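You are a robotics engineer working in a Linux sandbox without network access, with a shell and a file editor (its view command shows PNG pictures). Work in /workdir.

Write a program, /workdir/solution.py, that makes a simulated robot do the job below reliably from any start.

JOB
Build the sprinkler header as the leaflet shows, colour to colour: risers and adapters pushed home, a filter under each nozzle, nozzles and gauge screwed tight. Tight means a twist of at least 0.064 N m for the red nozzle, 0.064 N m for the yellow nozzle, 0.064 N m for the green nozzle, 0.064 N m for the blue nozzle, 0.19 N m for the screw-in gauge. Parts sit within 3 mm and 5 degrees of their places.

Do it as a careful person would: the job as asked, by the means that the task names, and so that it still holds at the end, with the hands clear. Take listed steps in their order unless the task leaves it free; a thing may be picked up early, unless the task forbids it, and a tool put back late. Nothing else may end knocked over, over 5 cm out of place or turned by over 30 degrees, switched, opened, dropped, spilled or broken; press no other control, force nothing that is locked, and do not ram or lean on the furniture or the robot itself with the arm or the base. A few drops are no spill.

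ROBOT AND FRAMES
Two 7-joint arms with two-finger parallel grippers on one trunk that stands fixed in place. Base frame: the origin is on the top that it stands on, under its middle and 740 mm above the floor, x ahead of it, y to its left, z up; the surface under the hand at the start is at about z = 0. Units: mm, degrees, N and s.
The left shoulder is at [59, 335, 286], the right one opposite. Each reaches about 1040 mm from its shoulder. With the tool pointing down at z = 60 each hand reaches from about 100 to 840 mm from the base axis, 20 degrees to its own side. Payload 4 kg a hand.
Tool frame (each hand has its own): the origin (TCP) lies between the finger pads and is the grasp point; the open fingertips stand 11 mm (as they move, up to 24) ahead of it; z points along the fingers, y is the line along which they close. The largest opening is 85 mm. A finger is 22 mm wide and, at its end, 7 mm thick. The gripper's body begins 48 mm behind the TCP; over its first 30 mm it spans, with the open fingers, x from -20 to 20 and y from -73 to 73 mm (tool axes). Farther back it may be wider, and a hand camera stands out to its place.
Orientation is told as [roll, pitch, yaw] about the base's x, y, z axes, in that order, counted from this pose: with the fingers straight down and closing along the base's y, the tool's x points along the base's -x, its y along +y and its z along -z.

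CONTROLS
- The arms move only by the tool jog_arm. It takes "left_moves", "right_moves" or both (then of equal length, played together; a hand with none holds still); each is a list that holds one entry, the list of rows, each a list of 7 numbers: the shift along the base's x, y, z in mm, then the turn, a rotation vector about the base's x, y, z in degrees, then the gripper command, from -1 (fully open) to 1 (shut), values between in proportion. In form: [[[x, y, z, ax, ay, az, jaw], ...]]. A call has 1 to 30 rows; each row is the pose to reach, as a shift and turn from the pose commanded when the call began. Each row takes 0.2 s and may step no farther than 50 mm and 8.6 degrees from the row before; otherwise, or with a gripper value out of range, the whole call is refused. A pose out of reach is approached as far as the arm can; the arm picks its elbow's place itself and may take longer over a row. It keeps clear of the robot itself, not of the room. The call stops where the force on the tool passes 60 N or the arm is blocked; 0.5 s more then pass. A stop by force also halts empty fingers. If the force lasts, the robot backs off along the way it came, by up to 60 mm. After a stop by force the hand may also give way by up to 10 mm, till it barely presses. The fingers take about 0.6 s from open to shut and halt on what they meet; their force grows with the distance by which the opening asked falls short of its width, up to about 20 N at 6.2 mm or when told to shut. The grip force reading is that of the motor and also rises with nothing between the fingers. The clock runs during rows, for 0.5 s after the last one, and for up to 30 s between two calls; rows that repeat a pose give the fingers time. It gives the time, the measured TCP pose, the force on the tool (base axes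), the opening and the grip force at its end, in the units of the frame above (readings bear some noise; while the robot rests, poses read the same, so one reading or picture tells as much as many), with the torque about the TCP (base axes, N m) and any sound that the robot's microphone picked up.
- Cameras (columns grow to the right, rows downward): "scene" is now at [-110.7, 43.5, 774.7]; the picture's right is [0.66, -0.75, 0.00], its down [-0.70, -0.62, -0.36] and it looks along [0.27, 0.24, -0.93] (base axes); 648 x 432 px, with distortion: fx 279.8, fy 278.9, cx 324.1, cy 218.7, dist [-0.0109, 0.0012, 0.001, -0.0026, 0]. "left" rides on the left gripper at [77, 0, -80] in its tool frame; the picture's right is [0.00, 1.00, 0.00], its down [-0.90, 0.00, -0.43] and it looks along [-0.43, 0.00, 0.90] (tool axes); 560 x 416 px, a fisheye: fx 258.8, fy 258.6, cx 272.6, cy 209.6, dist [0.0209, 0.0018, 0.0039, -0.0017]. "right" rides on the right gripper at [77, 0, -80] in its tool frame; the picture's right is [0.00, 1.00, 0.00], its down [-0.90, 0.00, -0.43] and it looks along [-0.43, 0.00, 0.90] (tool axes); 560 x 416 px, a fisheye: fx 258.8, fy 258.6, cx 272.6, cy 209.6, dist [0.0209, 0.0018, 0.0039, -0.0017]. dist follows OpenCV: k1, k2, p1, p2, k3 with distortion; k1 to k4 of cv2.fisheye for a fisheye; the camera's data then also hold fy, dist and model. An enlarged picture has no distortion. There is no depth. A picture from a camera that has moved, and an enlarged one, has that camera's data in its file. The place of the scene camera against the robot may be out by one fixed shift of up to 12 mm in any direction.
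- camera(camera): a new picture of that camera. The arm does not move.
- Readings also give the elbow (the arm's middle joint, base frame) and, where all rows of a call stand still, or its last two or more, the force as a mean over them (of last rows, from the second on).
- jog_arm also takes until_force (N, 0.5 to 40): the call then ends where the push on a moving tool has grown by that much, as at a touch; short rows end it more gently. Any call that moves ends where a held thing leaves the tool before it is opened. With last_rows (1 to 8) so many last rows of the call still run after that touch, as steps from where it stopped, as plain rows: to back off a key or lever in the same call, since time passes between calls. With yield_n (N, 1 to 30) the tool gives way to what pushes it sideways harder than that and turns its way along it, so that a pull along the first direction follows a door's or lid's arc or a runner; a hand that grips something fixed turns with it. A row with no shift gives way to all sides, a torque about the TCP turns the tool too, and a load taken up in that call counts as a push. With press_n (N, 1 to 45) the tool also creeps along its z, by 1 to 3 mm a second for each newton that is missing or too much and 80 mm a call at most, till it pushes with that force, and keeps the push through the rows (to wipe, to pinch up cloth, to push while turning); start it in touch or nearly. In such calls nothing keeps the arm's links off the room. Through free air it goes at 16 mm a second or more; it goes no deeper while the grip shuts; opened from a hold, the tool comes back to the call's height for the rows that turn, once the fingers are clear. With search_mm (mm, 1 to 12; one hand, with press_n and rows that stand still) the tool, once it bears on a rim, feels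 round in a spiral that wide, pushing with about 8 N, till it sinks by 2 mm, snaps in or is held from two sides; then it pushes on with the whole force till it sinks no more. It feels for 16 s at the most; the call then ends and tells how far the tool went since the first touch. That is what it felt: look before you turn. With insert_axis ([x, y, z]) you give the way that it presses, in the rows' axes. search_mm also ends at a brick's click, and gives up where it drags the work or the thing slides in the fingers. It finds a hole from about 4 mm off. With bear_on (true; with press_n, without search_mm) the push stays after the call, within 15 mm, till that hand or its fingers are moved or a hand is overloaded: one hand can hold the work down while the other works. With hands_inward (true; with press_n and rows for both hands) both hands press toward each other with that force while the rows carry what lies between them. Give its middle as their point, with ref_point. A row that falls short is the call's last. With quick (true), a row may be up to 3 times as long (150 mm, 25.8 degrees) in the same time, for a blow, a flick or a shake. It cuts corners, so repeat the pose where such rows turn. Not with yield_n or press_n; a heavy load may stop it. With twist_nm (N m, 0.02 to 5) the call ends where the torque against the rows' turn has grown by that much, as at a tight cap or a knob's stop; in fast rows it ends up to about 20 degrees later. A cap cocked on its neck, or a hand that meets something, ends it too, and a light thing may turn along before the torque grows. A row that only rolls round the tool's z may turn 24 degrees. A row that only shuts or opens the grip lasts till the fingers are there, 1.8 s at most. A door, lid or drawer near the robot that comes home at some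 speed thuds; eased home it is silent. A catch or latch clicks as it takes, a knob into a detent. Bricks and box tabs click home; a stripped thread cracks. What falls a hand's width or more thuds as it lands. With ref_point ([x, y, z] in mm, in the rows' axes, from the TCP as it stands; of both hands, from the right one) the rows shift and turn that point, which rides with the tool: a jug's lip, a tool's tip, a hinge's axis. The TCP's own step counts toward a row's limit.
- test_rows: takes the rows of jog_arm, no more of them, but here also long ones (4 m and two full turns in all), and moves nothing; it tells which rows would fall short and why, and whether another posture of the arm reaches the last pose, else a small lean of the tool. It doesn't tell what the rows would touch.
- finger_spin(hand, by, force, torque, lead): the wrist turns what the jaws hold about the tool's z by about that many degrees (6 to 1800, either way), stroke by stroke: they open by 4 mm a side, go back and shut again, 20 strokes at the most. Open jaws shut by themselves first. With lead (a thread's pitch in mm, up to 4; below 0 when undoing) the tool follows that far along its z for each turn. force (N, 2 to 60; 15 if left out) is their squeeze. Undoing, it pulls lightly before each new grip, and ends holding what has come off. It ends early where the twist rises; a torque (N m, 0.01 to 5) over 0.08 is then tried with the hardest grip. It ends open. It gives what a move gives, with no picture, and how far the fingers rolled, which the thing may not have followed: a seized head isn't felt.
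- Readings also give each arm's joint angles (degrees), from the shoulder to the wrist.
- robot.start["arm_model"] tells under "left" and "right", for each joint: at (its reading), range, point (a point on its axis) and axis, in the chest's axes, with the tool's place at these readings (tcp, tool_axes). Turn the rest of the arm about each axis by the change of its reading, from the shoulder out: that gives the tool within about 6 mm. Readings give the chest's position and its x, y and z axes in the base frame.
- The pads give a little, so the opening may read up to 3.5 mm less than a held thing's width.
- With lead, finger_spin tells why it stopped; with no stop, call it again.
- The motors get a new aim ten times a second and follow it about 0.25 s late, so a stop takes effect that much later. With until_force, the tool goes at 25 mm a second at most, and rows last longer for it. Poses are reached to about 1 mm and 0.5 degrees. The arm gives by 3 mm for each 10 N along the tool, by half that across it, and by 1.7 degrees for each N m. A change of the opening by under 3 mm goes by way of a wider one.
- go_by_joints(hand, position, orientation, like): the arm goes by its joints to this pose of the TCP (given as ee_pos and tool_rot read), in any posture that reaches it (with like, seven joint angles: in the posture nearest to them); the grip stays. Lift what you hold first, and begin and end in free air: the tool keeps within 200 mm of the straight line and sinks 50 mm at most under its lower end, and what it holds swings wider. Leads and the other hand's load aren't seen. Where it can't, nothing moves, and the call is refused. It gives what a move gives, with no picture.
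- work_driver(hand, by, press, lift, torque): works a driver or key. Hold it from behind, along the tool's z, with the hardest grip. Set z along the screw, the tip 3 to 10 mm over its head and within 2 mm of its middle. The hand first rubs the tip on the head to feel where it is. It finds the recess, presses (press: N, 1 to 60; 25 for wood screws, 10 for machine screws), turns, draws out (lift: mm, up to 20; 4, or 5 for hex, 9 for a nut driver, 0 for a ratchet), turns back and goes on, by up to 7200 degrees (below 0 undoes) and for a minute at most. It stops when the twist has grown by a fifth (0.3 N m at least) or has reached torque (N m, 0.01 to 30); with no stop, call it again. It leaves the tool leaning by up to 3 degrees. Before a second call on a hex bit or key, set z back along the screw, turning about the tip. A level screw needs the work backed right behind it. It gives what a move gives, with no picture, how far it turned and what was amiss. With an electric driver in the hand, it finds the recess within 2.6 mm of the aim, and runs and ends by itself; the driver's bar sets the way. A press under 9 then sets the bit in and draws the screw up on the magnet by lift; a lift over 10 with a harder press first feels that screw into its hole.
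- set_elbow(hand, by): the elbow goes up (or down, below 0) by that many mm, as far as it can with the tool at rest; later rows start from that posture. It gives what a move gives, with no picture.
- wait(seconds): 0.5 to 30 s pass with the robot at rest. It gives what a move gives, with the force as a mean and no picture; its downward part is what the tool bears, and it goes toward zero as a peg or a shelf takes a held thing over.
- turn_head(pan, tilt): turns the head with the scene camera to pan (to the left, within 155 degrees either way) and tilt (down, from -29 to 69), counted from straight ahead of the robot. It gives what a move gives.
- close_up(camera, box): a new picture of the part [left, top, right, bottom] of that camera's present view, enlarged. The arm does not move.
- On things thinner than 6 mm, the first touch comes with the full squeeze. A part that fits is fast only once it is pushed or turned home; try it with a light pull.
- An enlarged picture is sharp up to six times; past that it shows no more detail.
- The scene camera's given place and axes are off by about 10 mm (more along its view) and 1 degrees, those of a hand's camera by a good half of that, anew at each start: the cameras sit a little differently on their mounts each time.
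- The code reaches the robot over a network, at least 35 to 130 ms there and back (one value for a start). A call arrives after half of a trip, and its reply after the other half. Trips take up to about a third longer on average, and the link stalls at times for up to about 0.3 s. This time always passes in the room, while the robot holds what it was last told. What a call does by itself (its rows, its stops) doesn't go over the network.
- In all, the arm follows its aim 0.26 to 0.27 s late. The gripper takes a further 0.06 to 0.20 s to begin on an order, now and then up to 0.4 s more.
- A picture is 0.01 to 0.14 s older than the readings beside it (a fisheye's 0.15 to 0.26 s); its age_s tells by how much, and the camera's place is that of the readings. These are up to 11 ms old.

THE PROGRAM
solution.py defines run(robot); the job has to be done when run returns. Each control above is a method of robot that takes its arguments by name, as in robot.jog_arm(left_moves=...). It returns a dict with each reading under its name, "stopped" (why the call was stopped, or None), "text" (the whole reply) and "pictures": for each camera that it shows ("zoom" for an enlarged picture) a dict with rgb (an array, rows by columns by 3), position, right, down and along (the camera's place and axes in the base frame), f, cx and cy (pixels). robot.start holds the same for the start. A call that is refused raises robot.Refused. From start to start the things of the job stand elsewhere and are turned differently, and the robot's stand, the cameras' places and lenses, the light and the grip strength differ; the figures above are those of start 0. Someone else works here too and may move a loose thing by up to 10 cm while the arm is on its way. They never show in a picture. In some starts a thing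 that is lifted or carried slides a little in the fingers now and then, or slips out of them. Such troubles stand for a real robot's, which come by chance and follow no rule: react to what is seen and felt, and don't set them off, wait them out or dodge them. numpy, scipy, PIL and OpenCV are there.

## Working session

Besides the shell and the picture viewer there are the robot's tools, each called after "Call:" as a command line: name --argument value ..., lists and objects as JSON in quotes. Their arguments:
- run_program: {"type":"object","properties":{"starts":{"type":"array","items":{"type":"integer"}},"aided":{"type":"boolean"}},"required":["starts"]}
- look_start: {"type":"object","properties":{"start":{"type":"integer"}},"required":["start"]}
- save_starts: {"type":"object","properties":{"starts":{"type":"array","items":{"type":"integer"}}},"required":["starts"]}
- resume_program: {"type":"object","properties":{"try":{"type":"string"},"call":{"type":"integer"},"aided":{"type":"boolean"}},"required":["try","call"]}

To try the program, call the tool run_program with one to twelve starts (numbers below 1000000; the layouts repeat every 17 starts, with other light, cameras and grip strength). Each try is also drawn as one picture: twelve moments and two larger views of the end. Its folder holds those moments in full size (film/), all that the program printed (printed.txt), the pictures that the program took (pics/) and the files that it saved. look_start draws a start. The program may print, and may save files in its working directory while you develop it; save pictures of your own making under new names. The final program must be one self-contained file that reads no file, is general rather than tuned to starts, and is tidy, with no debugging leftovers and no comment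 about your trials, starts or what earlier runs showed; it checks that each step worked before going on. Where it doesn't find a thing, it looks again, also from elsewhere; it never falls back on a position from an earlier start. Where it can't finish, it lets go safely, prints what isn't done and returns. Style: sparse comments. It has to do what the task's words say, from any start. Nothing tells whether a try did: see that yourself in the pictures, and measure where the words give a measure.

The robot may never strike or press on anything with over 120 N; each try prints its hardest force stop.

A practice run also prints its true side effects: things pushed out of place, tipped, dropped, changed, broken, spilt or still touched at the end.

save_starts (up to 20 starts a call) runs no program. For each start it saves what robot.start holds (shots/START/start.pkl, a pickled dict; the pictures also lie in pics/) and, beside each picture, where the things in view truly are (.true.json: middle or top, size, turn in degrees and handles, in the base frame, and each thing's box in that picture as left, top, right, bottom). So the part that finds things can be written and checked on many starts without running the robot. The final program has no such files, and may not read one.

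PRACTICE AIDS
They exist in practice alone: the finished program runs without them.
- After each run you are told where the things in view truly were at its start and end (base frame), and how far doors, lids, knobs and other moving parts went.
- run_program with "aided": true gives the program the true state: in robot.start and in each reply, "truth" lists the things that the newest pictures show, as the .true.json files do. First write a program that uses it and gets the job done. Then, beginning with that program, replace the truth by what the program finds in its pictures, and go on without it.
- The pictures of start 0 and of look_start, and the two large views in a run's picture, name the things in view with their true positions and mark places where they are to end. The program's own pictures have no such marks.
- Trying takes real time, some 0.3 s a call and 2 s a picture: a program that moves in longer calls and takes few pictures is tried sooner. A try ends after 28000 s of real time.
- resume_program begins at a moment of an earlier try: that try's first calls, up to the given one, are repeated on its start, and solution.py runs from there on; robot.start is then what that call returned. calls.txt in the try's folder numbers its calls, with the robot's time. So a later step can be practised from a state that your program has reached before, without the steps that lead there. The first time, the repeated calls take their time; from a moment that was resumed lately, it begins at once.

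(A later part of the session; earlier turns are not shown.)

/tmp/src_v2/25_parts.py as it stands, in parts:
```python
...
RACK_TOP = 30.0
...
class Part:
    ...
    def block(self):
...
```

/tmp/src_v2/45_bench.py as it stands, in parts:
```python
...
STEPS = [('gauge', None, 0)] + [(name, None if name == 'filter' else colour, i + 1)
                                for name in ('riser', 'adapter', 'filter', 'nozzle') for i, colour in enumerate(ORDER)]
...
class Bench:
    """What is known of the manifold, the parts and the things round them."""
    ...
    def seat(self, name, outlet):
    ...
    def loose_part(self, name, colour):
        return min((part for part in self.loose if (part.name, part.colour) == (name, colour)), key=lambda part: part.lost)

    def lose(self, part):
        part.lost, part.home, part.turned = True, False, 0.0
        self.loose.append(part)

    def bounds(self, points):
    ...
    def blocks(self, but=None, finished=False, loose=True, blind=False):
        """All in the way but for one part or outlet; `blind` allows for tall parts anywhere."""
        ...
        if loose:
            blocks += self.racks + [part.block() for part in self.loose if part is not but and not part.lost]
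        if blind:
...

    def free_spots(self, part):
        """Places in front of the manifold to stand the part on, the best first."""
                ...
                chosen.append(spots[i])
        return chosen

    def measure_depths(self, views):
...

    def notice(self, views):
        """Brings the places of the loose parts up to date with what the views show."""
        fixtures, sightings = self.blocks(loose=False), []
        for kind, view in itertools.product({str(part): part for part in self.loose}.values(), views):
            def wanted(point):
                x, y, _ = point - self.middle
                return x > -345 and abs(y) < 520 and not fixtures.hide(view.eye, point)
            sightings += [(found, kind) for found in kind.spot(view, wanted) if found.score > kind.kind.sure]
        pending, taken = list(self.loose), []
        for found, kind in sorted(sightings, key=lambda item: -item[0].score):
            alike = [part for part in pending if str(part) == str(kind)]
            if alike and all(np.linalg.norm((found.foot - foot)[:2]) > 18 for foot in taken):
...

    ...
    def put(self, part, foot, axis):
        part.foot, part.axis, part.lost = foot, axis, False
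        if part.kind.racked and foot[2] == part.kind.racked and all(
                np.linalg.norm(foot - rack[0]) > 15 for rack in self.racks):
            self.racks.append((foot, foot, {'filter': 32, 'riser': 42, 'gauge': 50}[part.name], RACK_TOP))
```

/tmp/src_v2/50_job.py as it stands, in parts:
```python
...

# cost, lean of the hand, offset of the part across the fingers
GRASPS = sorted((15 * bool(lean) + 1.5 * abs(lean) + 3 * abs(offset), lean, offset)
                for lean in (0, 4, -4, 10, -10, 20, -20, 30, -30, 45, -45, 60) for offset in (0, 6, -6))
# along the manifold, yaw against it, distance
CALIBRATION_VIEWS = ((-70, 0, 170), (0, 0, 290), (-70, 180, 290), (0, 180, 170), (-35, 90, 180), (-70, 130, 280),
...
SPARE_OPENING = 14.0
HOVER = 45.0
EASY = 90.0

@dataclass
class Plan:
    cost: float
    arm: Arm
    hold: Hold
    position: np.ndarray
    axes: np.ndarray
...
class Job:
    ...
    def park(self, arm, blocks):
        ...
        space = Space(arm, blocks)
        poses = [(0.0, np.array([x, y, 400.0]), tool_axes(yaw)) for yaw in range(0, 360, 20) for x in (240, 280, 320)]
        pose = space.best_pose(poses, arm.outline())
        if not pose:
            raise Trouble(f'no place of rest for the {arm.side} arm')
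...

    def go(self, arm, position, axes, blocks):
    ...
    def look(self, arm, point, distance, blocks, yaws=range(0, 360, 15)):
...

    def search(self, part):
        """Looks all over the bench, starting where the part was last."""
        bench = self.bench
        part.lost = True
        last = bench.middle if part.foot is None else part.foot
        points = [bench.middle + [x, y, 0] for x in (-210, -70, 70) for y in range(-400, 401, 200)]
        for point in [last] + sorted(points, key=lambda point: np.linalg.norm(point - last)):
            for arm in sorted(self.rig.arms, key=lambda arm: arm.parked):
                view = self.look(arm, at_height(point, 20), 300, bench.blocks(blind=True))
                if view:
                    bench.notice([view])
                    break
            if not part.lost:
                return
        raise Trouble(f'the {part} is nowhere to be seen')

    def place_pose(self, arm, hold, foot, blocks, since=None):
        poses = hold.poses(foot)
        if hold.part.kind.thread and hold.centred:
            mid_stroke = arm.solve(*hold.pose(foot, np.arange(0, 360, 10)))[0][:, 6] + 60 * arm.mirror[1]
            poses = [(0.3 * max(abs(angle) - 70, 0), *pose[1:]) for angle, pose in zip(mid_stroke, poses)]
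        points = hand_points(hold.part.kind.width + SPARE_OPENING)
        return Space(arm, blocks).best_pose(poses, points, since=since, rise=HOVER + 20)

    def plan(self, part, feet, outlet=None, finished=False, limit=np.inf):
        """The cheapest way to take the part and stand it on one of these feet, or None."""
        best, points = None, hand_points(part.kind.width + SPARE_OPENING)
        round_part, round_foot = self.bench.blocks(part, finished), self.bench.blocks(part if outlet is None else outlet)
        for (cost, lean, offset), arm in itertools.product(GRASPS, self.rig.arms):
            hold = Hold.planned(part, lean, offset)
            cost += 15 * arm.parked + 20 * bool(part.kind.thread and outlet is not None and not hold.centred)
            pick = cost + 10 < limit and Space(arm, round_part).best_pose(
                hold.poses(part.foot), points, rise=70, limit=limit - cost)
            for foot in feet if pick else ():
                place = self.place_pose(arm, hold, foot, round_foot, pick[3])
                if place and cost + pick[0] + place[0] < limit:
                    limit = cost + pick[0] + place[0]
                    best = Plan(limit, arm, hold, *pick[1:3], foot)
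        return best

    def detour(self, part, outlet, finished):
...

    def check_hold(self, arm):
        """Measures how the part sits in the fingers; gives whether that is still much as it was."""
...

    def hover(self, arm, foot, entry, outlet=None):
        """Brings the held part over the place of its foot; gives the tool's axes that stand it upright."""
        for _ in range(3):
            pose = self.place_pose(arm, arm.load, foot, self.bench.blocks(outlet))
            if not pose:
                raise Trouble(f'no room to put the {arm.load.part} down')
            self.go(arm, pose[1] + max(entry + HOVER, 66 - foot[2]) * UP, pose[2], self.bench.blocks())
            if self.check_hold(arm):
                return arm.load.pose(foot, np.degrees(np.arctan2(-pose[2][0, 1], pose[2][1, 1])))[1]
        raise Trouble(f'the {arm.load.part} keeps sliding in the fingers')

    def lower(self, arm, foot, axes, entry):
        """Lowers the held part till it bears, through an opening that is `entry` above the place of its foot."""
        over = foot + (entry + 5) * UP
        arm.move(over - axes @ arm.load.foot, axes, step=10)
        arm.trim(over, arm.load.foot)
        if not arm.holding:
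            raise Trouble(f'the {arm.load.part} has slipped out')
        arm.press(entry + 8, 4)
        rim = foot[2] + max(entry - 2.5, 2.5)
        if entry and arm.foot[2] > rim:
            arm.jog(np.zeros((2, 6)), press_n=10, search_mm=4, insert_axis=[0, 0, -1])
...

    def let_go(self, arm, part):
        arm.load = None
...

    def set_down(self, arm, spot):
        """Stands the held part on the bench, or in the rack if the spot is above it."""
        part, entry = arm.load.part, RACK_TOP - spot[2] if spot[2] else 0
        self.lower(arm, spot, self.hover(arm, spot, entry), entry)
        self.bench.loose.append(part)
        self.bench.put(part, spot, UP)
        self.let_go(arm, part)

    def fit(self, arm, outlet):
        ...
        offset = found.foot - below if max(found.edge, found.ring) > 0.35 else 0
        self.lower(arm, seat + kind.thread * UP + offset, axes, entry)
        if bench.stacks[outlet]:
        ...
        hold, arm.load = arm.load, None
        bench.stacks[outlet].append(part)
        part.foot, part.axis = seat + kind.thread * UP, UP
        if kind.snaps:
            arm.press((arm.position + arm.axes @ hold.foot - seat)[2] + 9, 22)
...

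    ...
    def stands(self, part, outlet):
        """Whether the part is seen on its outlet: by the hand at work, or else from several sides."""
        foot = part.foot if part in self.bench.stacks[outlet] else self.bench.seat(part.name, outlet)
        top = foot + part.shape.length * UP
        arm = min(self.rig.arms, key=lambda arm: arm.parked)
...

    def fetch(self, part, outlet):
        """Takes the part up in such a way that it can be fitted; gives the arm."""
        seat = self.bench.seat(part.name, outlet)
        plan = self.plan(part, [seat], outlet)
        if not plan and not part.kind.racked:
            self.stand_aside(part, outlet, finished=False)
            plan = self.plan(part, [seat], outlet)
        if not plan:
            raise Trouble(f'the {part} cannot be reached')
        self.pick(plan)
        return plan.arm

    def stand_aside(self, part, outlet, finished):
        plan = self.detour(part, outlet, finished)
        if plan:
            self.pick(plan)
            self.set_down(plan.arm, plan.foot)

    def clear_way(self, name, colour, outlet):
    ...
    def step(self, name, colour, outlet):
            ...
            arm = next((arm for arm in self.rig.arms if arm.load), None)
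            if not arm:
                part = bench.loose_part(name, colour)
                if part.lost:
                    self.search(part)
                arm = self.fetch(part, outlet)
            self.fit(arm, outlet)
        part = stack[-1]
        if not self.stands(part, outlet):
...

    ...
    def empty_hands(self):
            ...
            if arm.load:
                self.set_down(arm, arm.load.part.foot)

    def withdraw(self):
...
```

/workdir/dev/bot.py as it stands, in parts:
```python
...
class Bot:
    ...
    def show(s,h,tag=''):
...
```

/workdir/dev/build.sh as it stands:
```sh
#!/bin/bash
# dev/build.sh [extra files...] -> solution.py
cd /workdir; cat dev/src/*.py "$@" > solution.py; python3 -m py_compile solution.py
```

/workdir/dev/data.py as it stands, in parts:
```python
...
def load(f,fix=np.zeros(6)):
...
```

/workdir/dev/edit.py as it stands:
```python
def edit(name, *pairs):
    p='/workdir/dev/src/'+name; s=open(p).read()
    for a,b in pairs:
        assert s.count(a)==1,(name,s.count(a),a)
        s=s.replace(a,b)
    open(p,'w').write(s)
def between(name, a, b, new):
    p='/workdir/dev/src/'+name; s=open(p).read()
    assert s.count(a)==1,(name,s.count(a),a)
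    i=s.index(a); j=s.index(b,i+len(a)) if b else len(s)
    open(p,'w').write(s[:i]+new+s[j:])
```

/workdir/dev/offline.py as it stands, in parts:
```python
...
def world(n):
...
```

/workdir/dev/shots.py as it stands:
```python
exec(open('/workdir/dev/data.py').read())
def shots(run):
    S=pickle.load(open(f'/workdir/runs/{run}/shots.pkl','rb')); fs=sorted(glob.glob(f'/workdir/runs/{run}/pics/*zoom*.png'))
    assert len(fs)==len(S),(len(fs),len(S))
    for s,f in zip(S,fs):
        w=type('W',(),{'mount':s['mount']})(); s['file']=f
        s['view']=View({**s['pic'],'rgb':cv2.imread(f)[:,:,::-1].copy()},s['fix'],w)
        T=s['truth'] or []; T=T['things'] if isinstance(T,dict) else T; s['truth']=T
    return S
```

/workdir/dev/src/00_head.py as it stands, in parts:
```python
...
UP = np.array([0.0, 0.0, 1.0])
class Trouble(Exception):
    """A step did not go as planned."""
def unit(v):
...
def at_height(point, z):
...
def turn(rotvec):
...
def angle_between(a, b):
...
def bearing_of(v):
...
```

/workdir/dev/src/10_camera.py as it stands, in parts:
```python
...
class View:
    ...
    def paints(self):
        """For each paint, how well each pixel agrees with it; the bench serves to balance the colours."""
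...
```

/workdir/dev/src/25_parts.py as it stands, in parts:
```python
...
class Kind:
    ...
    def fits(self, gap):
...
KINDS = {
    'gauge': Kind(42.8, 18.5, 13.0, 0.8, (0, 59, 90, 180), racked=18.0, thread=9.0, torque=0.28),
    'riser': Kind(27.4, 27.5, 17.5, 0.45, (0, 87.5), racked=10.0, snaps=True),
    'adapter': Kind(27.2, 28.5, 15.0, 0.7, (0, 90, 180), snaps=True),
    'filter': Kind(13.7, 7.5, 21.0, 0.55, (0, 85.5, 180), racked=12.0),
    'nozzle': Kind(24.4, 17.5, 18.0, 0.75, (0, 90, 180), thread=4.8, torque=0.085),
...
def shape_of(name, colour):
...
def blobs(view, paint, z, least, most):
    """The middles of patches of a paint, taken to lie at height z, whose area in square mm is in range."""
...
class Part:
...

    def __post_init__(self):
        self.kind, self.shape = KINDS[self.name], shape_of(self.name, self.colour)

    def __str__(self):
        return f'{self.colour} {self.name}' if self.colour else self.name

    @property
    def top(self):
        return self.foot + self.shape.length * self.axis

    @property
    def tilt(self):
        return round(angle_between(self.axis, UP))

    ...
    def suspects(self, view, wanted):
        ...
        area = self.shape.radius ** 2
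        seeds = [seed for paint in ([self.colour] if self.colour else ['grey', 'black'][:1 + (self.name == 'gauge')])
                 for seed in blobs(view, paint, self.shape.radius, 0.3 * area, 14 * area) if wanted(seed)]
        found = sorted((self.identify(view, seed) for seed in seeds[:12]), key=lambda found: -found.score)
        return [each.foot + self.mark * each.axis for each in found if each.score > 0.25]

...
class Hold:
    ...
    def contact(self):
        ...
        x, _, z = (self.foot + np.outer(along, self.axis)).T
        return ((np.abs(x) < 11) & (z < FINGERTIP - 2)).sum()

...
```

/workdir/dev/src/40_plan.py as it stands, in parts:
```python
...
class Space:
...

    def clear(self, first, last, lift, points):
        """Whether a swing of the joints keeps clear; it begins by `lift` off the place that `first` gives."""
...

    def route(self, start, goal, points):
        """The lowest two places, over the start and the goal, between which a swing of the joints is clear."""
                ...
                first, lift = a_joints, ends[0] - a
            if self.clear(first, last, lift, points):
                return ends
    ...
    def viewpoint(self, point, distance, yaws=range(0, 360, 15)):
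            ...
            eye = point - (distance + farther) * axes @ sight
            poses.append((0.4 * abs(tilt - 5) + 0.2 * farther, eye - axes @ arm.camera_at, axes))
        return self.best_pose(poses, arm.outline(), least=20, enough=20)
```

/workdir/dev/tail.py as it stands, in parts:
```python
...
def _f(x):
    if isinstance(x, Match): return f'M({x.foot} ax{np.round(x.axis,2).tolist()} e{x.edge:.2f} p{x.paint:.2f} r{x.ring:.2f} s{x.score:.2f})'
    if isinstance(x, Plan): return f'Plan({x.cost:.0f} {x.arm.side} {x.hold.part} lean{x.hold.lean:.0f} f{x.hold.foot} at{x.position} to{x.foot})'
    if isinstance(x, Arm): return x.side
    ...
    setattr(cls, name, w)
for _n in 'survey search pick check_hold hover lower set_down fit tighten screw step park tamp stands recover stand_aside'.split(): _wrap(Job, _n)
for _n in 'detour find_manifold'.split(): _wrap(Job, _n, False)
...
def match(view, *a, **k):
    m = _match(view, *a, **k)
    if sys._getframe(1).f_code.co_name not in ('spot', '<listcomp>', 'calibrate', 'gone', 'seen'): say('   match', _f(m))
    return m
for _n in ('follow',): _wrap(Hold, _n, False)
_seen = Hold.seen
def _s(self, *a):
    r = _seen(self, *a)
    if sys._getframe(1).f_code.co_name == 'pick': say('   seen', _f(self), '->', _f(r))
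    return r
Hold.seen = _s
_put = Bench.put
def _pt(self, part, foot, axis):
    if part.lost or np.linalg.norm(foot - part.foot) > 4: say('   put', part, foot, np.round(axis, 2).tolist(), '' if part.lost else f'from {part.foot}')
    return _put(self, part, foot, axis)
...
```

```bash
cd /workdir; python3 - <<'E'
exec(open('/workdir/dev/edit.py').read())
between('40_plan.py','    def clear(','    def route(','''    def clear(self, first, last, lift, points, escape):
        """Whether a swing of the joints keeps clear; it begins by `lift` off the place that `first` gives.

        To `escape` from a tight spot it is enough that the room does not shrink.
        """
        rooms, least = [], 12
        for t in np.linspace(0, 1, int(np.abs(last - first).max() / 5) + 3):
            joints = first + t * (last - first)
            position, axes, _ = self.arm.forward(joints)
            bench, robot = self.room(joints, position + (1 - t) * lift, axes, points, 18.0, 62.0, escape)
            if escape and t == 0:
                least = min(least, bench - 5)
            if bench < least:
                return False
            rooms.append(robot)
        return min(rooms) > min(15, rooms[0] - 2, rooms[-1] - 2)

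''')
edit('40_plan.py',("self.clear(first, last, lift, points):","self.clear(first, last, lift, points, escape=ends[0][2] > 440):"),
("""            poses.append((0.4 * abs(tilt - 5) + 0.2 * farther, eye - axes @ arm.camera_at, axes))
        return self.best_pose(poses, arm.outline(), least=20, enough=20)""",
"""            poses.append((0.4 * abs(tilt - 5) + 0.2 * farther, eye - axes @ arm.camera_at, axes))
        extra, *poses = columns(poses)
        return self.best_pose(poses, arm.outline(), extra, least=20, enough=20)"""))
edit('45_bench.py',
("[part.block() for part in self.loose if part is not but and not part.lost]","[block for part in self.loose if part is not but and not part.lost for block in part.blocks()]"),
("""            alike = [part for part in pending if str(part) == str(kind)]""","""            alike = [part for part in pending if str(part) == str(kind) and (part.lost or not part.tilt)]"""),
("""        if part.kind.racked and foot[2] == part.kind.racked and all(
                np.linalg.norm(foot - rack[0]) > 15 for rack in self.racks):
            self.racks.append((foot, foot, {'filter': 32, 'riser': 42, 'gauge': 50}[part.name], RACK_TOP))
""","""        if not part.tilt and 5 < foot[2] < RACK_TOP - 5:
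            part.hole = foot
            if all(np.linalg.norm(foot - rack[0]) > 15 for rack in self.racks):
                self.racks.append((foot, foot, {'filter': 32, 'riser': 42, 'gauge': 50}[part.name], RACK_TOP))
"""),
("""        return chosen
""","""        return chosen if part.hole is None or not part.tilt else [part.hole] + chosen
"""),
("""    def notice(self, views):
        \"\"\"Brings the places of the loose parts up to date with what the views show.\"\"\"
        fixtures, sightings = self.blocks(loose=False), []
        for kind, view in itertools.product({str(part): part for part in self.loose}.values(), views):
            def wanted(point):
                x, y, _ = point - self.middle
                return x > -345 and abs(y) < 520 and not fixtures.hide(view.eye, point)
            sightings += [(found, kind) for found in kind.spot(view, wanted) if found.score > kind.kind.sure]
""","""    def open_to(self, view, blocks):
        \"\"\"A test of whether a point is over the bench and in sight past the blocks.\"\"\"
        return lambda point: (point[0] > self.middle[0] - 345 and abs(point[1] - self.middle[1]) < 560
                              and not blocks.hide(view.eye, point))

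    def notice(self, views):
        \"\"\"Brings the places of the standing loose parts up to date with what the views show.\"\"\"
        fixtures, sightings = self.blocks(loose=False), []
        for kind, view in itertools.product({str(part): part for part in self.loose}.values(), views):
            sightings += [(found, kind) for found in kind.spot(view, self.open_to(view, fixtures))
                          if found.score > kind.kind.sure]
"""))
edit('50_job.py',
("""# cost, lean of the hand, offset of the part across the fingers
GRASPS = sorted((15 * bool(lean) + 1.5 * abs(lean) + 3 * abs(offset), lean, offset)
                for lean in (0, 4, -4, 10, -10, 20, -20, 30, -30, 45, -45, 60) for offset in (0, 6, -6))
""",""),
("""@dataclass
class Plan:
    cost: float
    arm: Arm
    hold: Hold
""","""def grasps(part):
    \"\"\"(cost, hold, spare opening of the fingers) of the ways to take a part, the cheapest first.\"\"\"
    if part.tilt:
        leans, offsets = (135,) if part.tilt == 180 else (30, 45, 60, 75, 90), (0, 1.5, 3, 4.5)
    else:
        leans, offsets = (0, 4, 10, 20, 30, 45, 60), (0, 6)
    found = []
    for lean, offset in itertools.product(*({sign * x for x in xs for sign in (1, -1)} for xs in (leans, offsets))):
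        tilts = np.abs([abs(lean) - part.tilt, abs(lean) % 91])
        cost = 15 * bool(lean) + 0.6 * tilts.sum() + 0.006 * tilts @ tilts + 3 * abs(offset)
        hold = Hold.planned(part, lean, offset)
        if hold.contact >= 6:
            found += [(cost, hold, SPARE_OPENING), (cost + 35, hold, SPARE_OPENING / 2)]
    return sorted(found, key=lambda grasp: grasp[0])


@dataclass
class Plan:
    cost: float
    arm: Arm
    hold: Hold
    spare: float
"""),
("""        poses = [(0.0, np.array([x, y, 400.0]), tool_axes(yaw)) for yaw in range(0, 360, 20) for x in (240, 280, 320)]
        pose = space.best_pose(poses, arm.outline())
""","""        poses = [([x, y, 400.0], tool_axes(yaw)) for yaw in range(0, 360, 20) for x in (240, 280, 320)]
        pose = space.best_pose(columns(poses), arm.outline())
"""))
between('50_job.py','    def search(self, part):','    def check_hold(','''    def search(self, part):
        """Looks all over the bench, starting where the part was last."""
        bench = self.bench
        last = bench.middle if part.foot is None else part.foot
        points = [bench.middle + [x, y, 0] for x in (-230, -80, 70) for y in range(-400, 401, 200)]
        for point in [last] + sorted(points, key=lambda point: np.linalg.norm(point - last)):
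            for arm in sorted(self.rig.arms, key=lambda arm: arm.parked):
                view = self.look(arm, at_height(point, 20), 280, bench.blocks(blind=True))
                if view:
                    if self.find(arm, view, part):
                        return
                    break
        raise Trouble(f'the {part} is nowhere to be seen')

    def find(self, arm, view, part):
        """Takes a closer look at what may be the part in the view; gives whether it was found."""
        bench = self.bench
        bench.notice([view])
        part.lost = True
        others = [other.foot + other.mark * other.axis for other in bench.loose if not other.lost]
        in_sight = bench.open_to(view, bench.blocks(loose=False))

        def wanted(point):
            return in_sight(point) and all(angle_between(point - view.eye, other - view.eye) > 2.5 for other in others)

        for point in part.suspects(view, wanted)[:3]:
            found = part.identify(arm.close_up(point, part.mark + 20), point)
            if found.score > part.kind.sure:
                bench.put(part, found.foot, found.axis)
                return True
        return False

    def place_pose(self, arm, hold, foot, blocks, since=None):
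        poses, extra = hold.pose(foot, YAWS), 0.0
        if hold.part.kind.thread and hold.centred:
            mid_stroke = arm.solve(*poses)[0][:, 6] + 60 * arm.mirror[1]
            extra = 0.3 * np.maximum(np.abs(mid_stroke) - 70, 0)
        points = hand_points(hold.part.kind.width + SPARE_OPENING)
        return Space(arm, blocks).best_pose(poses, points, extra, since=since, rise=HOVER + 20)

    def plan(self, part, feet, outlet=None, finished=False, limit=np.inf):
        """The cheapest way to take the part and put it on one of these feet, or None."""
        round_part, round_foot = self.bench.blocks(part, finished), self.bench.blocks(part if outlet is None else outlet)
        best, floor = None, part.ground(part.foot, part.axis) + 2.1
        for (cost, hold, spare), arm in itertools.product(grasps(part), self.rig.arms):
            cost += 15 * arm.parked + 20 * bool(part.kind.thread and outlet is not None and not hold.centred)
            if cost + 10 > limit or hold.inverted and outlet is not None:
                continue
            pick = Space(arm, round_part).best_pose(hold.pick_poses(), hand_points(part.kind.width + spare), least=2.0,
                                                    floor=floor, rise=70, limit=limit - cost)
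            for foot in feet if pick else ():
                foot = at_height(foot, part.shape.radius) if hold.inverted else foot
                place = self.place_pose(arm, hold, foot, round_foot, pick[3])
                if place and cost + pick[0] + place[0] < limit:
                    limit = cost + pick[0] + place[0]
                    best = Plan(limit, arm, hold, spare, *pick[1:3], foot)
        return best

    def detour(self, part, outlet, finished):
        """A plan for putting the part on a spot from where it is easily fitted, or None."""
        bench, foot, axis, spots = self.bench, part.foot, part.axis, []
        for spot in bench.free_spots(part)[part.tilt == 180 and part.hole is not None:]:
            part.foot, part.axis = spot, UP
            if len(spots) < 4 and self.plan(part, [bench.seat(part.name, outlet)], outlet, finished, limit=EASY - 15):
                spots.append(spot)
        part.foot, part.axis = foot, axis
        return self.plan(part, spots)

    def pick(self, plan):
        bench, arm, part = self.bench, plan.arm, plan.hold.part
        foot, axis = part.foot, part.axis
        lowest = (plan.position + hand_points(40) @ plan.axes.T)[:, 2].min()
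        rise = (max(66, *(block[3] + 20 for block in part.blocks())) - lowest) * UP
        arm.grip(part.kind.width + plan.spare)
        self.go(arm, plan.position + rise, plan.axes, bench.blocks())
        bench.notice([arm.picture()])
        if np.linalg.norm(part.foot - foot) > 15:
            raise Trouble(f'the {part} has been moved')
        found = part.refine(arm.close_up(part.top - 12 * axis, 45), part.foot, axis, 10)
        if found.score < 0.8 * part.kind.sure:
            part.lost = True
            raise Trouble(f'the {part} is not where it was')
        bench.put(part, found.foot, found.axis)
        axes = turn((bearing_of(part.axis) - bearing_of(axis)) * (0 < part.tilt < 180) * UP) @ plan.axes
        position = part.foot - axes @ plan.hold.foot
        if bench.blocks(part).gap(position + arm.outline() @ axes.T, 1) < 0:
            raise Trouble(f'something is in the way beside the {part}')
        arm.move(position + rise, axes, settle=1)
        arm.trim(position + rise)
        arm.slide(arm.aim[0] - rise, step=5, until_force=8)
        if arm.position[2] < position[2] + 3:
            arm.trim(position)
            arm.grip(0)
        if arm.opening or not part.kind.fits(arm.gap):
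            part.lost = True
            raise Trouble(f'the fingers missed the {part}')
        bench.loose.remove(part)
        arm.load = Hold(part, (part.foot - arm.position) @ arm.axes * [1, 0, 1], unit(part.axis @ arm.axes * [1, 0, 1]))
        found, hold = arm.load.seen(arm.view_load(), arm.position, arm.axes, part.looks(part.foot, part.axis), 4)
        if found.edge > 0.3:
            arm.load = hold
        arm.move(arm.aim[0] + 25 * UP, step=8, settle=0)

''')
between('50_job.py','    def lower(','    def let_go(','''    def lower(self, arm, foot, axes, entry, short=2.5):
        """Lowers the held part through an opening `entry` above the place of its foot, till at most `short` of it."""
        over = foot + (entry + 5) * UP
        arm.move(over - axes @ arm.load.foot, axes, step=10)
        arm.trim(over, arm.load.foot)
        arm.press(entry + 11, 4)
        if entry and arm.holding and arm.foot[2] > foot[2] + short:
            arm.jog(np.zeros((2, 6)), press_n=10, search_mm=4, insert_axis=[0, 0, -1])
            if arm.foot[2] > foot[2] + short:
                raise Trouble(f'the {arm.load.part} is caught on the rim')
        if not arm.holding:
            raise Trouble(f'the {arm.load.part} has slipped out')

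''')
edit('50_job.py',
("""        \"\"\"Stands the held part on the bench, or in the rack if the spot is above it.\"\"\"
        part, entry = arm.load.part, RACK_TOP - spot[2] if spot[2] else 0
        self.lower(arm, spot, self.hover(arm, spot, entry), entry)
        self.bench.loose.append(part)
        self.bench.put(part, spot, UP)
""","""        \"\"\"Puts the held part on the bench or in its rack.\"\"\"
        part = arm.load.part
        entry = RACK_TOP - spot[2] if spot is part.hole else 0
        self.lower(arm, spot, self.hover(arm, spot, entry), entry)
        self.bench.loose.append(part)
        self.bench.put(part, spot, UP)
        part.lost = arm.load.inverted
"""),
("arm.load.pose(foot, np.degrees(np.arctan2(-pose[2][0, 1], pose[2][1, 1])))[1]","arm.load.pose(foot, bearing_of(pose[2][:, 1]) - 90)[1]"),
("""+ offset, axes, entry)""","""+ offset, axes, entry, entry - 2.5 if kind.snaps else 2.5)"""),
("""        seat = self.bench.seat(part.name, outlet)
        plan = self.plan(part, [seat], outlet)
        if not plan and not part.kind.racked:
            self.stand_aside(part, outlet, finished=False)
            plan = self.plan(part, [seat], outlet)
        if not plan:
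            raise Trouble(f'the {part} cannot be reached')
        self.pick(plan)
        return plan.arm

    def stand_aside(self, part, outlet, finished):
        plan = self.detour(part, outlet, finished)
        if plan:
            self.pick(plan)
            self.set_down(plan.arm, plan.foot)
""","""        for _ in range(3):
            if part.lost:
                self.search(part)
            plan = self.plan(part, [self.bench.seat(part.name, outlet)], outlet)
            if plan:
                self.pick(plan)
                return plan.arm
            if not self.stand_aside(part, outlet, finished=False):
                break
        part.lost = True
        raise Trouble(f'the {part} cannot be reached')

    def stand_aside(self, part, outlet, finished):
        plan = self.detour(part, outlet, finished)
        if plan:
            self.pick(plan)
            self.set_down(plan.arm, plan.foot)
        return bool(plan)
"""),
("""            if not arm:
                part = bench.loose_part(name, colour)
                if part.lost:
                    self.search(part)
                arm = self.fetch(part, outlet)
            self.fit(arm, outlet)
""","""            self.fit(arm or self.fetch(bench.loose_part(name, colour), outlet), outlet)
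"""),
("""                self.set_down(arm, arm.load.part.foot)
""","""                part = arm.load.part
                self.set_down(arm, self.bench.free_spots(part)[0] if part.hole is None else part.hole)
"""))
E
sed -n '/def step/,/def recover/p' dev/src/50_job.py
```

```text
    def step(self, name, colour, outlet):
        bench, stack = self.bench, self.bench.stacks[outlet]
        if not stack or stack[-1].name != name:
            arm = next((arm for arm in self.rig.arms if arm.load), None)
            self.fit(arm or self.fetch(bench.loose_part(name, colour), outlet), outlet)
        part = stack[-1]
        if not self.stands(part, outlet):
            bench.lose(stack.pop())
            raise Trouble(f'the {part} did not stay on')
        if not part.home:
            self.tighten(part, outlet) if part.kind.thread else self.tamp(part, outlet)
            if not (part.home and self.stands(part, outlet)):
                raise Trouble(f'the {part} is not home')

    def recover(self):
```

```bash
cd /workdir; python3 - <<'E'
exec(open('/workdir/dev/edit.py').read())
edit('25_parts.py',
("""        self.kind, self.shape = KINDS[self.name], shape_of(self.name, self.colour)
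""","""        self.kind, self.shape = KINDS[self.name], shape_of(self.name, self.colour)
        self.paints = {'gauge': ('black', 'grey'), 'filter': ('grey',)}.get(self.name, (self.colour,))
        # how far from the foot its first paint is
        self.mark = next((low + high) / 2 for low, high, _, paint in self.shape.bands if paint == self.paints[0])
"""),
('''    @property
    def mark(self):
        """How far from the foot the part is most striking."""
        low, high = next(band[:2] for band in self.shape.bands if band[3] in (self.colour or 'grey', self.colour or 'black'))
        return (low + high) / 2

''',''),
("""        seeds = [seed for paint in ([self.colour] if self.colour else ['grey', 'black'][:1 + (self.name == 'gauge')])
                 for seed in blobs(view, paint, self.shape.radius, 0.3 * area, 14 * area) if wanted(seed)]
        found = sorted((self.identify(view, seed) for seed in seeds[:12]), key=lambda found: -found.score)
""","""        seeds = [seed for paint in self.paints
                 for seed in blobs(view, paint, self.shape.radius, 0.3 * area, 14 * area) if wanted(seed)]
        seeds.sort(key=lambda seed: angle_between(seed - view.eye, view.axes[:, 2]))
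        found = sorted((self.identify(view, seed) for seed in seeds[:12]), key=lambda each: -each.score)
"""))
edit('45_bench.py',
("""        return min((part for part in self.loose if (part.name, part.colour) == (name, colour)), key=lambda part: part.lost)
""","""        return next(part for part in self.loose if (part.name, part.colour) == (name, colour))

    def mount(self, part, outlet):
        part.foot, part.axis, part.lost = self.seat(part.name, outlet) + part.kind.thread * UP, UP, False
        self.stacks[outlet].append(part)
"""),
("""        self.loose.append(part)
""","""        self.loose.insert(0, part)
"""),
("return chosen if part.hole is None or not part.tilt else [part.hole] + chosen","return [part.hole] + chosen if part.hole is not None and 0 < part.tilt < 180 else chosen"))
edit('50_job.py',
("bench.free_spots(part)[part.tilt == 180 and part.hole is not None:]","bench.free_spots(part)"),
("        entry = RACK_TOP - spot[2] if spot is part.hole else 0\n","        entry = 0 if arm.load.inverted else part.ground(spot, UP) - spot[2]\n"),
("        self.bench.loose.append(part)\n","        self.bench.loose.insert(0, part)\n"),
("""        bench.stacks[outlet].append(part)
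        part.foot, part.axis = seat + kind.thread * UP, UP
""","""        bench.mount(part, outlet)
"""),
("""            self.fit(arm or self.fetch(bench.loose_part(name, colour), outlet), outlet)
""","""            part = arm.load.part if arm else bench.loose_part(name, colour)
            if self.fell_in(part, outlet):
                bench.loose.remove(part)
                bench.mount(part, outlet)
            else:
                self.fit(arm or self.fetch(part, outlet), outlet)
"""),
("""    def fetch(self, part, outlet):
""","""    def fell_in(self, part, outlet):
        \"\"\"Whether a part that was lost over its outlet stands there.\"\"\"
        if not part.lost or part.foot is None:
            return False
        return np.hypot(*(part.foot - self.bench.seat(part.name, outlet))[:2]) < 20 and self.stands(part, outlet)

    def fetch(self, part, outlet):
"""),
("""        foot = part.foot if part in self.bench.stacks[outlet] else self.bench.seat(part.name, outlet)
""","""        foot = self.bench.seat(part.name, outlet) if part.lost else part.foot
"""))
E
cat > dev/lytest.py <<'E'
exec(open('/workdir/dev/offline.py').read())
rng=np.random.default_rng(int(sys.argv[1])); res={}
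def d(pl): return f'{pl.arm.side[0]}{pl.hold.lean:+.0f}'+('t' if pl.spare<10 else '')+f'({pl.cost:.0f})'
for it in range(int(sys.argv[2])):
    n=int(rng.integers(17)); n=2 if n==12 else n; j=world(n); b=j.bench; b.depths[:]=np.where(abs(b.strips)<260,130,200); k=int(rng.integers(17)); t=time.time()
    for name,col,o in STEPS[:k]:
        p=b.loose_part(name,col); b.loose.remove(p); b.mount(p,o)
    name,col,o=STEPS[k]; p=b.loose_part(name,col); src=p.foot; seat=b.seat(name,o)
    tilt=rng.choice([x for x in p.kind.tilts if 0<x<180]) if rng.random()<.9 or name=='riser' else 180
    while 1:
        c=at_height(src+rng.random()*(seat-src),0)+[*rng.normal(0,40,2),0]; ax=turn([0,0,rng.uniform(0,360)])@turn([0,tilt,0])@UP
        p.axis=ax; p.foot=at_height(c-ax*p.shape.length/2,p.clearance(ax))
        pts=np.linspace(p.foot,p.top,8)*[1,1,0]
        if b.blocks(p).gap(pts)>p.shape.radius and min(np.hypot(*(pts-a.shoulder)[:,:2].T).min() for a in j.rig.arms)>46+p.shape.radius and np.hypot(*pts[:,:2].T).min()>48+p.shape.radius: break
    pl=j.plan(p,[seat],o); out=d(pl) if pl else None
    if not pl:
        de=j.detour(p,o,False); out='detour '+d(de) if de else 'NONE'
    print(n,p,tilt,(c-b.middle)[:2].round(),round(bearing_of(ax)),'room %.0f'%(b.blocks(p).gap(pts)-p.shape.radius),out,'%.0fs'%(time.time()-t),flush=True)
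E
(OMP_NUM_THREADS=1 timeout 400 python3 dev/lytest.py 1 40 > /tmp/p1.txt 2>&1 &); OMP_NUM_THREADS=1 timeout 400 python3 dev/plantest.py 8 9 14 > /tmp/p2.txt 2>&1; cat /tmp/p1.txt /tmp/p2.txt
```

```text
8 blue adapter 180 [-80. 131.] 152 room 46 NONE 6s
4 yellow nozzle 90 [-50.  -9.] -166 room 9 NONE 15s
13 red adapter 90 [-39.  78.] 101 room 4 NONE 19s
8 blue adapter 180 [ 74. -53.] 14 room 10 NONE 8s
2 blue adapter 90 [-42. -76.] 69 room 3 NONE 12s
8 red riser 87.5 [-62. 202.] -61 room 5 NONE 20s
5 red riser 87.5 [-170.  209.] 137 room 49 l-75(157) 1s
0 filter 85.5 [ -43. -231.] -68 room 34 r-90(169) 0s
4 red adapter 90 [-42.  44.] -112 room 3 NONE 9s
6 blue adapter 90 [-101.   92.] 106 room 64 r-90(170) 2s
10 yellow nozzle 90 [-59.   6.] 83 room 28 NONE 4s
1 yellow nozzle 90 [77. 97.] -142 room 31 NONE 5s
4 red nozzle 90 [75.  2.] 104 room 40 NONE 12s
5 red nozzle 90 [-44. -39.] 67 room 10 NONE 12s
5 filter 85.5 [ -72. -127.] 8 room 5 NONE 2s
1 yellow riser 87.5 [ 70. 106.] -113 room 23 NONE 10s
2 yellow riser 87.5 [ 67. 255.] -103 room 4 r-75(162) 2s
2 blue nozzle 90 [ -53. -110.] -34 room 13 NONE 6s
7 green nozzle 90 [-174.  -65.] 151 room 26 NONE 10s
4 blue riser 87.5 [ 75. -20.] 129 room 4 NONE 4s
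9 filter 85.5 [-54. -49.] 98 room 28 NONE 2s
6 blue nozzle 90 [ -59. -115.] 121 room 24 NONE 6s
0 filter 85.5 [ -90. -191.] 59 room 58 NONE 2s
1 red adapter 90 [-130.   37.] -34 room 4 NONE 26s
8 yellow nozzle 180 [69. -3.] 14 room 39 NONE 1s
2 red riser 87.5 [-62. 100.] 76 room 19 NONE 7s
3 filter 85.5 [ -22. -239.] 179 room 23 r-90t(223) 1s
8 [bn [ 40. -59.] l] g:r rr:r+20o(137) yr:l-4 gr:l-10 br:l-10 ra:r ya:r-20o(98) ga:r ba:r-10o(91) f:NONE[ -13. -323.] f:NONE[  -3. -278.] f:NONE[  32. -334.] f:NONE[  42. -289.] rn:l-10(90) yn:r gn:l-20(95) bn:l 42
9 [ya [35.  8.] ro] [rn [ 34. -61.] lo] g:r rr:l-20(90) yr:l gr:lo br:l-4 ra:r ya:r ga:r ba:r f:NONE[ -14. -354.] f:NONE[  -4. -309.] f:NONE[  31. -364.] f:NONE[  40. -319.] rn:l yn:r gn:l bn:r 67
14 [ra [-31.  45.] lo] [ya [ 28. -34.] l-4o(99)] [rn [-180.  -31.] l-20(97)] [gn [ 43. -98.] r-10(75)] g:r rr:l yr:r gr:r br:r ra:l ya:l-10 ga:lo(72) ba:r-4 f:NONE[  23. -329.] f:NONE[  46. -289.] f:NONE[  63. -352.] f:NONE[  86. -312.] rn:l yn:l gn:r-4 bn:l+10o(94) 107
```

```bash
cd /workdir; sed -i 's/(z < FINGERTIP - 2)).sum()/(z < FINGERTIP - 1)).sum()/' dev/src/25_parts.py; sed -i 's/if hold.contact >= 6:/if hold.contact >= 5:/' dev/src/50_job.py; cat > /tmp/d9.py <<'E'
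exec(open('/workdir/dev/offline.py').read())
def case(n,k,tilt,rel,bear):
    j=world(n); b=j.bench; b.depths[:]=np.where(abs(b.strips)<260,130,200)
    for name,col,o in STEPS[:k]:
        p=b.loose_part(name,col); b.loose.remove(p); b.mount(p,o)
    name,col,o=STEPS[k]; p=b.loose_part(name,col); seat=b.seat(name,o)
    c=b.middle+[*rel,0]; ax=turn([0,0,bear])@turn([0,tilt,0])@UP; p.axis=ax; p.foot=at_height(c-ax*p.shape.length/2,p.clearance(ax))
    print('==',n,p,b.middle,c)
    for arm in j.rig.arms:
      sp=Space(arm,b.blocks(p)); row={}
      for cost,h,spare in grasps(p):
        if spare<10: continue
        P,A=h.pick_poses(); q,ok=arm.solve(P,A); low=(P[:,None]+hand_points(40)@A.transpose(0,2,1))[:,:,2].min(1); g=low>2.1
        L=round(h.lean)
        if g.any() and L not in row:
            i=np.argmax(g); r=sp.room(q[i],P[i],A[i],hand_points(p.kind.width+14),2,2.1,True)
            pl=j.place_pose(arm,h,seat,b.blocks(o))
            row[L]=f'{L}:'+(f'ok b{r[0]:.0f} r{r[1]:.0f}' if ok[i] else f'IK{q[i].round().astype(int)[[0,3,4,5,6]]}')+(' P' if pl else ' -')
      print(arm.side,' | '.join(row[k] for k in sorted(row)))
case(10,14,90,(-59,6),83); case(1,14,90,(77,97),-142); case(7,15,90,(-174,-65),151); case(0,9,85.5,(-90,-191),59); case(6,16,90,(-59,-115),121); case(2,1,87.5,(-62,100),76)
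E
OMP_NUM_THREADS=1 python3 /tmp/d9.py | sed -E 's/ +/ /g'
```

```text
== 10 yellow nozzle [250. 130. 0.] [191. 136. 0.]
left -90:IK[ 55 146 0 4 42] - | -75:IK[ 36 157 -143 22 -155] P | -60:IK[ 9 162 -132 42 -132] P | 60:IK[ 9 162 -132 42 48] - | 75:IK[ 36 157 -143 22 25] - | 90:IK[ 55 146 0 4 -138] -
right -90:IK[ 74 97 0 38 -171] - | -75:IK[ 76 78 2 64 -174] - | -60:IK[ 77 55 3 89 -174] - | 60:ok b-16 r56 - | 75:ok b-9 r69 - | 90:ok b-11 r86 -
== 1 yellow nozzle [250. 80. 0.] [327. 177. 0.]
left -90:IK[ 31 133 0 15 -69] - | -75:ok b-10 r133 P | -60:IK[ 63 136 72 31 -172] P | 60:ok b-13 r127 P | 75:ok b-10 r134 - | 90:IK[ 31 133 0 15 111] -
right -90:ok b-7 r150 - | -75:ok b-10 r136 - | -60:ok b-13 r110 - | 60:ok b-13 r110 - | 75:ok b-10 r136 - | 90:ok b-10 r150 -
== 7 green nozzle [250. -20. 0.] [ 76. -85. 0.]
left -90:ok b26 r-7 - | -75:ok b28 r-60 P | -60:ok b28 r-56 P | 60:ok b28 r-56 P | 75:ok b28 r-60 - | 90:ok b26 r-29 -
right -90:IK[ 88 143 0 7 -117] - | -75:ok b28 r-45 P | -60:IK[ 112 125 28 42 -167] P | 60:ok b28 r-45 P | 75:ok b28 r-45 - | 90:IK[ 88 143 0 7 63] -
== 0 filter [300. 230. 0.] [210. 39. 0.]
left -90:ok b23 r76 P | 90:ok b-7 r76 -
right -90:IK[ 68 117 2 21 169] - | 90:ok b-7 r76 -
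== 6 blue nozzle [250. 80. 0.] [191. -35. 0.]
left -90:ok b-7 r47 - | -75:IK[ 74 134 128 5 -142] P | -60:IK[ 79 149 164 38 175] P | 60:IK[ 79 149 164 38 -5] P | 75:IK[ 74 134 128 5 38] - | 90:IK[ 70 119 0 25 169] -
right -90:ok b-7 r47 P | -75:ok b-8 r26 P | -60:IK[ 84 107 22 54 -161] P | 60:ok b6 r6 P | 75:ok b-8 r26 - | 90:ok b-7 r43 -
== 2 red riser [250. 80. 0.] [188. 180. 0.]
left -90:IK[ 49 152 90 2 -35] - | -75:IK[ 23 159 -138 19 -140] P | -60:IK[ -5 159 -114 29 -133] P | -45:IK[ -24 152 -83 33 -142] P | -30:ok b-19 r44 P | 45:IK[-24 152 -83 33 38] - | 60:IK[ -5 159 -114 29 47] - | 75:IK[ 23 159 -138 19 40] - | 90:IK[ 49 152 90 2 145] -
right -90:IK[ 76 89 0 41 -180] - | -75:IK[ 76 67 0 68 -180] P | -60:IK[ 76 39 0 97 -180] P | -45:IK[ 76 0 0 130 -180] P | -30:IK[ 76 0 0 141 -180] P | 45:IK[ 76 0 0 130 0] P | 60:ok b-18 r50 P | 75:ok b-18 r60 - | 90:ok b-1 r70 -
```

```bash
cd /workdir
python3 - <<'E'
p='/workdir/dev/tail.py'; s=open(p).read()
s=s.replace("'gone', 'seen')","'gone', 'seen', 'refine')")
s=s.replace("for _n in ('follow',): _wrap(Hold, _n, False)","""for _n in ('follow',): _wrap(Hold, _n, False)
_wrap(Part, 'suspects', False)
def _from(cls, name, callers):
    fn = getattr(cls, name)
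    def w(self, *a, **k):
        r = fn(self, *a, **k)
        if sys._getframe(1).f_code.co_name in callers: say('   match', name, _f(r))
        return r
    setattr(cls, name, w)
_from(Part, 'refine', ('pick',)); _from(Part, 'identify', ('find',))""")
s=s.replace("stand_aside'","stand_aside'").replace("lean{x.hold.lean:.0f} f","lean{x.hold.lean:.0f} sp{x.spare:.0f} f")
open(p,'w').write(s)
E
(OMP_NUM_THREADS=1 timeout 400 python3 dev/plantest.py 2 > /tmp/p1.txt 2>&1 &); OMP_NUM_THREADS=1 timeout 400 python3 dev/plantest.py 8 > /tmp/p2.txt 2>&1; cat /tmp/p1.txt /tmp/p2.txt
cat > /tmp/f1.py <<'E'
exec(open('/workdir/dev/shots.py').read())
import time
fs=sorted(glob.glob('/workdir/runs/021_start2/pics/*_left.png')); S=shots('021_start2'); fix=[s for s in S if s['n']==183][0]['fix']
b=Bench(np.array([250.,80,0]),90.); part=Part('riser','green')
print(len(fs))
for f in fs[13:19]:
    v=load(f,fix); t=time.time(); w=b.open_to(v,b.blocks(loose=False)); su=part.suspects(v,w)
    print(f[-16:],[(lambda m:(m.foot+50.5*m.axis,m.axis,round(m.score,2)))(part.identify(v,p)) for p in su[:3]],'%.1fs'%(time.time()-t))
E
OMP_NUM_THREADS=1 timeout 200 python3 /tmp/f1.py | sed 's/array//g; s/np.float64//g'; dev/build.sh dev/tail.py
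```

```text
2 g:r rr:r yr:l-4 gr:l-20(72) br:l ra:r ya:r ga:ro ba:r-20(77) f:l f:l f:l f:l rn:l yn:r+10(107) gn:l bn:r 31
16 red adapter 90 [62. 38.] -112 room 23 NONE 43s
2 yellow nozzle 90 [ 50. -20.] 40 room 11 NONE 5s
8 [bn [ 40. -59.] l] g:r rr:r+20o(137) yr:l-4 gr:l-10 br:l-10 ra:r ya:r-20o(98) ga:r ba:r-10o(91) f:l f:l f:l f:r rn:l-10(90) yn:r gn:l-20(95) bn:l 54
123
ics/227_left.png [(([308.83,  15.99,  12.83]), ([ 0.26, -0.97,  0.04]), (1.18)), (([ 72.35, -98.33,  12.83]), ([0.66, 0.75, 0.04]), (0.39))] 17.9s
ics/229_left.png [(([308.12,  13.2 ,  12.83]), ([ 0.26, -0.97,  0.04]), (1.03)), (([ 63.46, -78.72,  12.83]), ([0.98, 0.19, 0.04]), (0.41))] 14.9s
ics/231_left.png [(([308.7 ,  13.98,  12.83]), ([ 0.19, -0.98,  0.04]), (1.09))] 11.3s
ics/233_left.png [(([ 67.85, -93.68,  12.83]), ([0.71, 0.71, 0.04]), (0.36))] 7.3s
ics/236_left.png [(([ 55.34, -52.58,  12.83]), ([ 0.87, -0.5 ,  0.04]), (0.27))] 7.3s
ics/238_left.png [] 3.2s
```

```bash
cd /workdir; pkill -f lytest; sed -i 's/            if found.score > part.kind.sure:/            if found.score > 0.65:/' dev/src/50_job.py; dev/build.sh dev/tail.py
```

```text
(no output)
```

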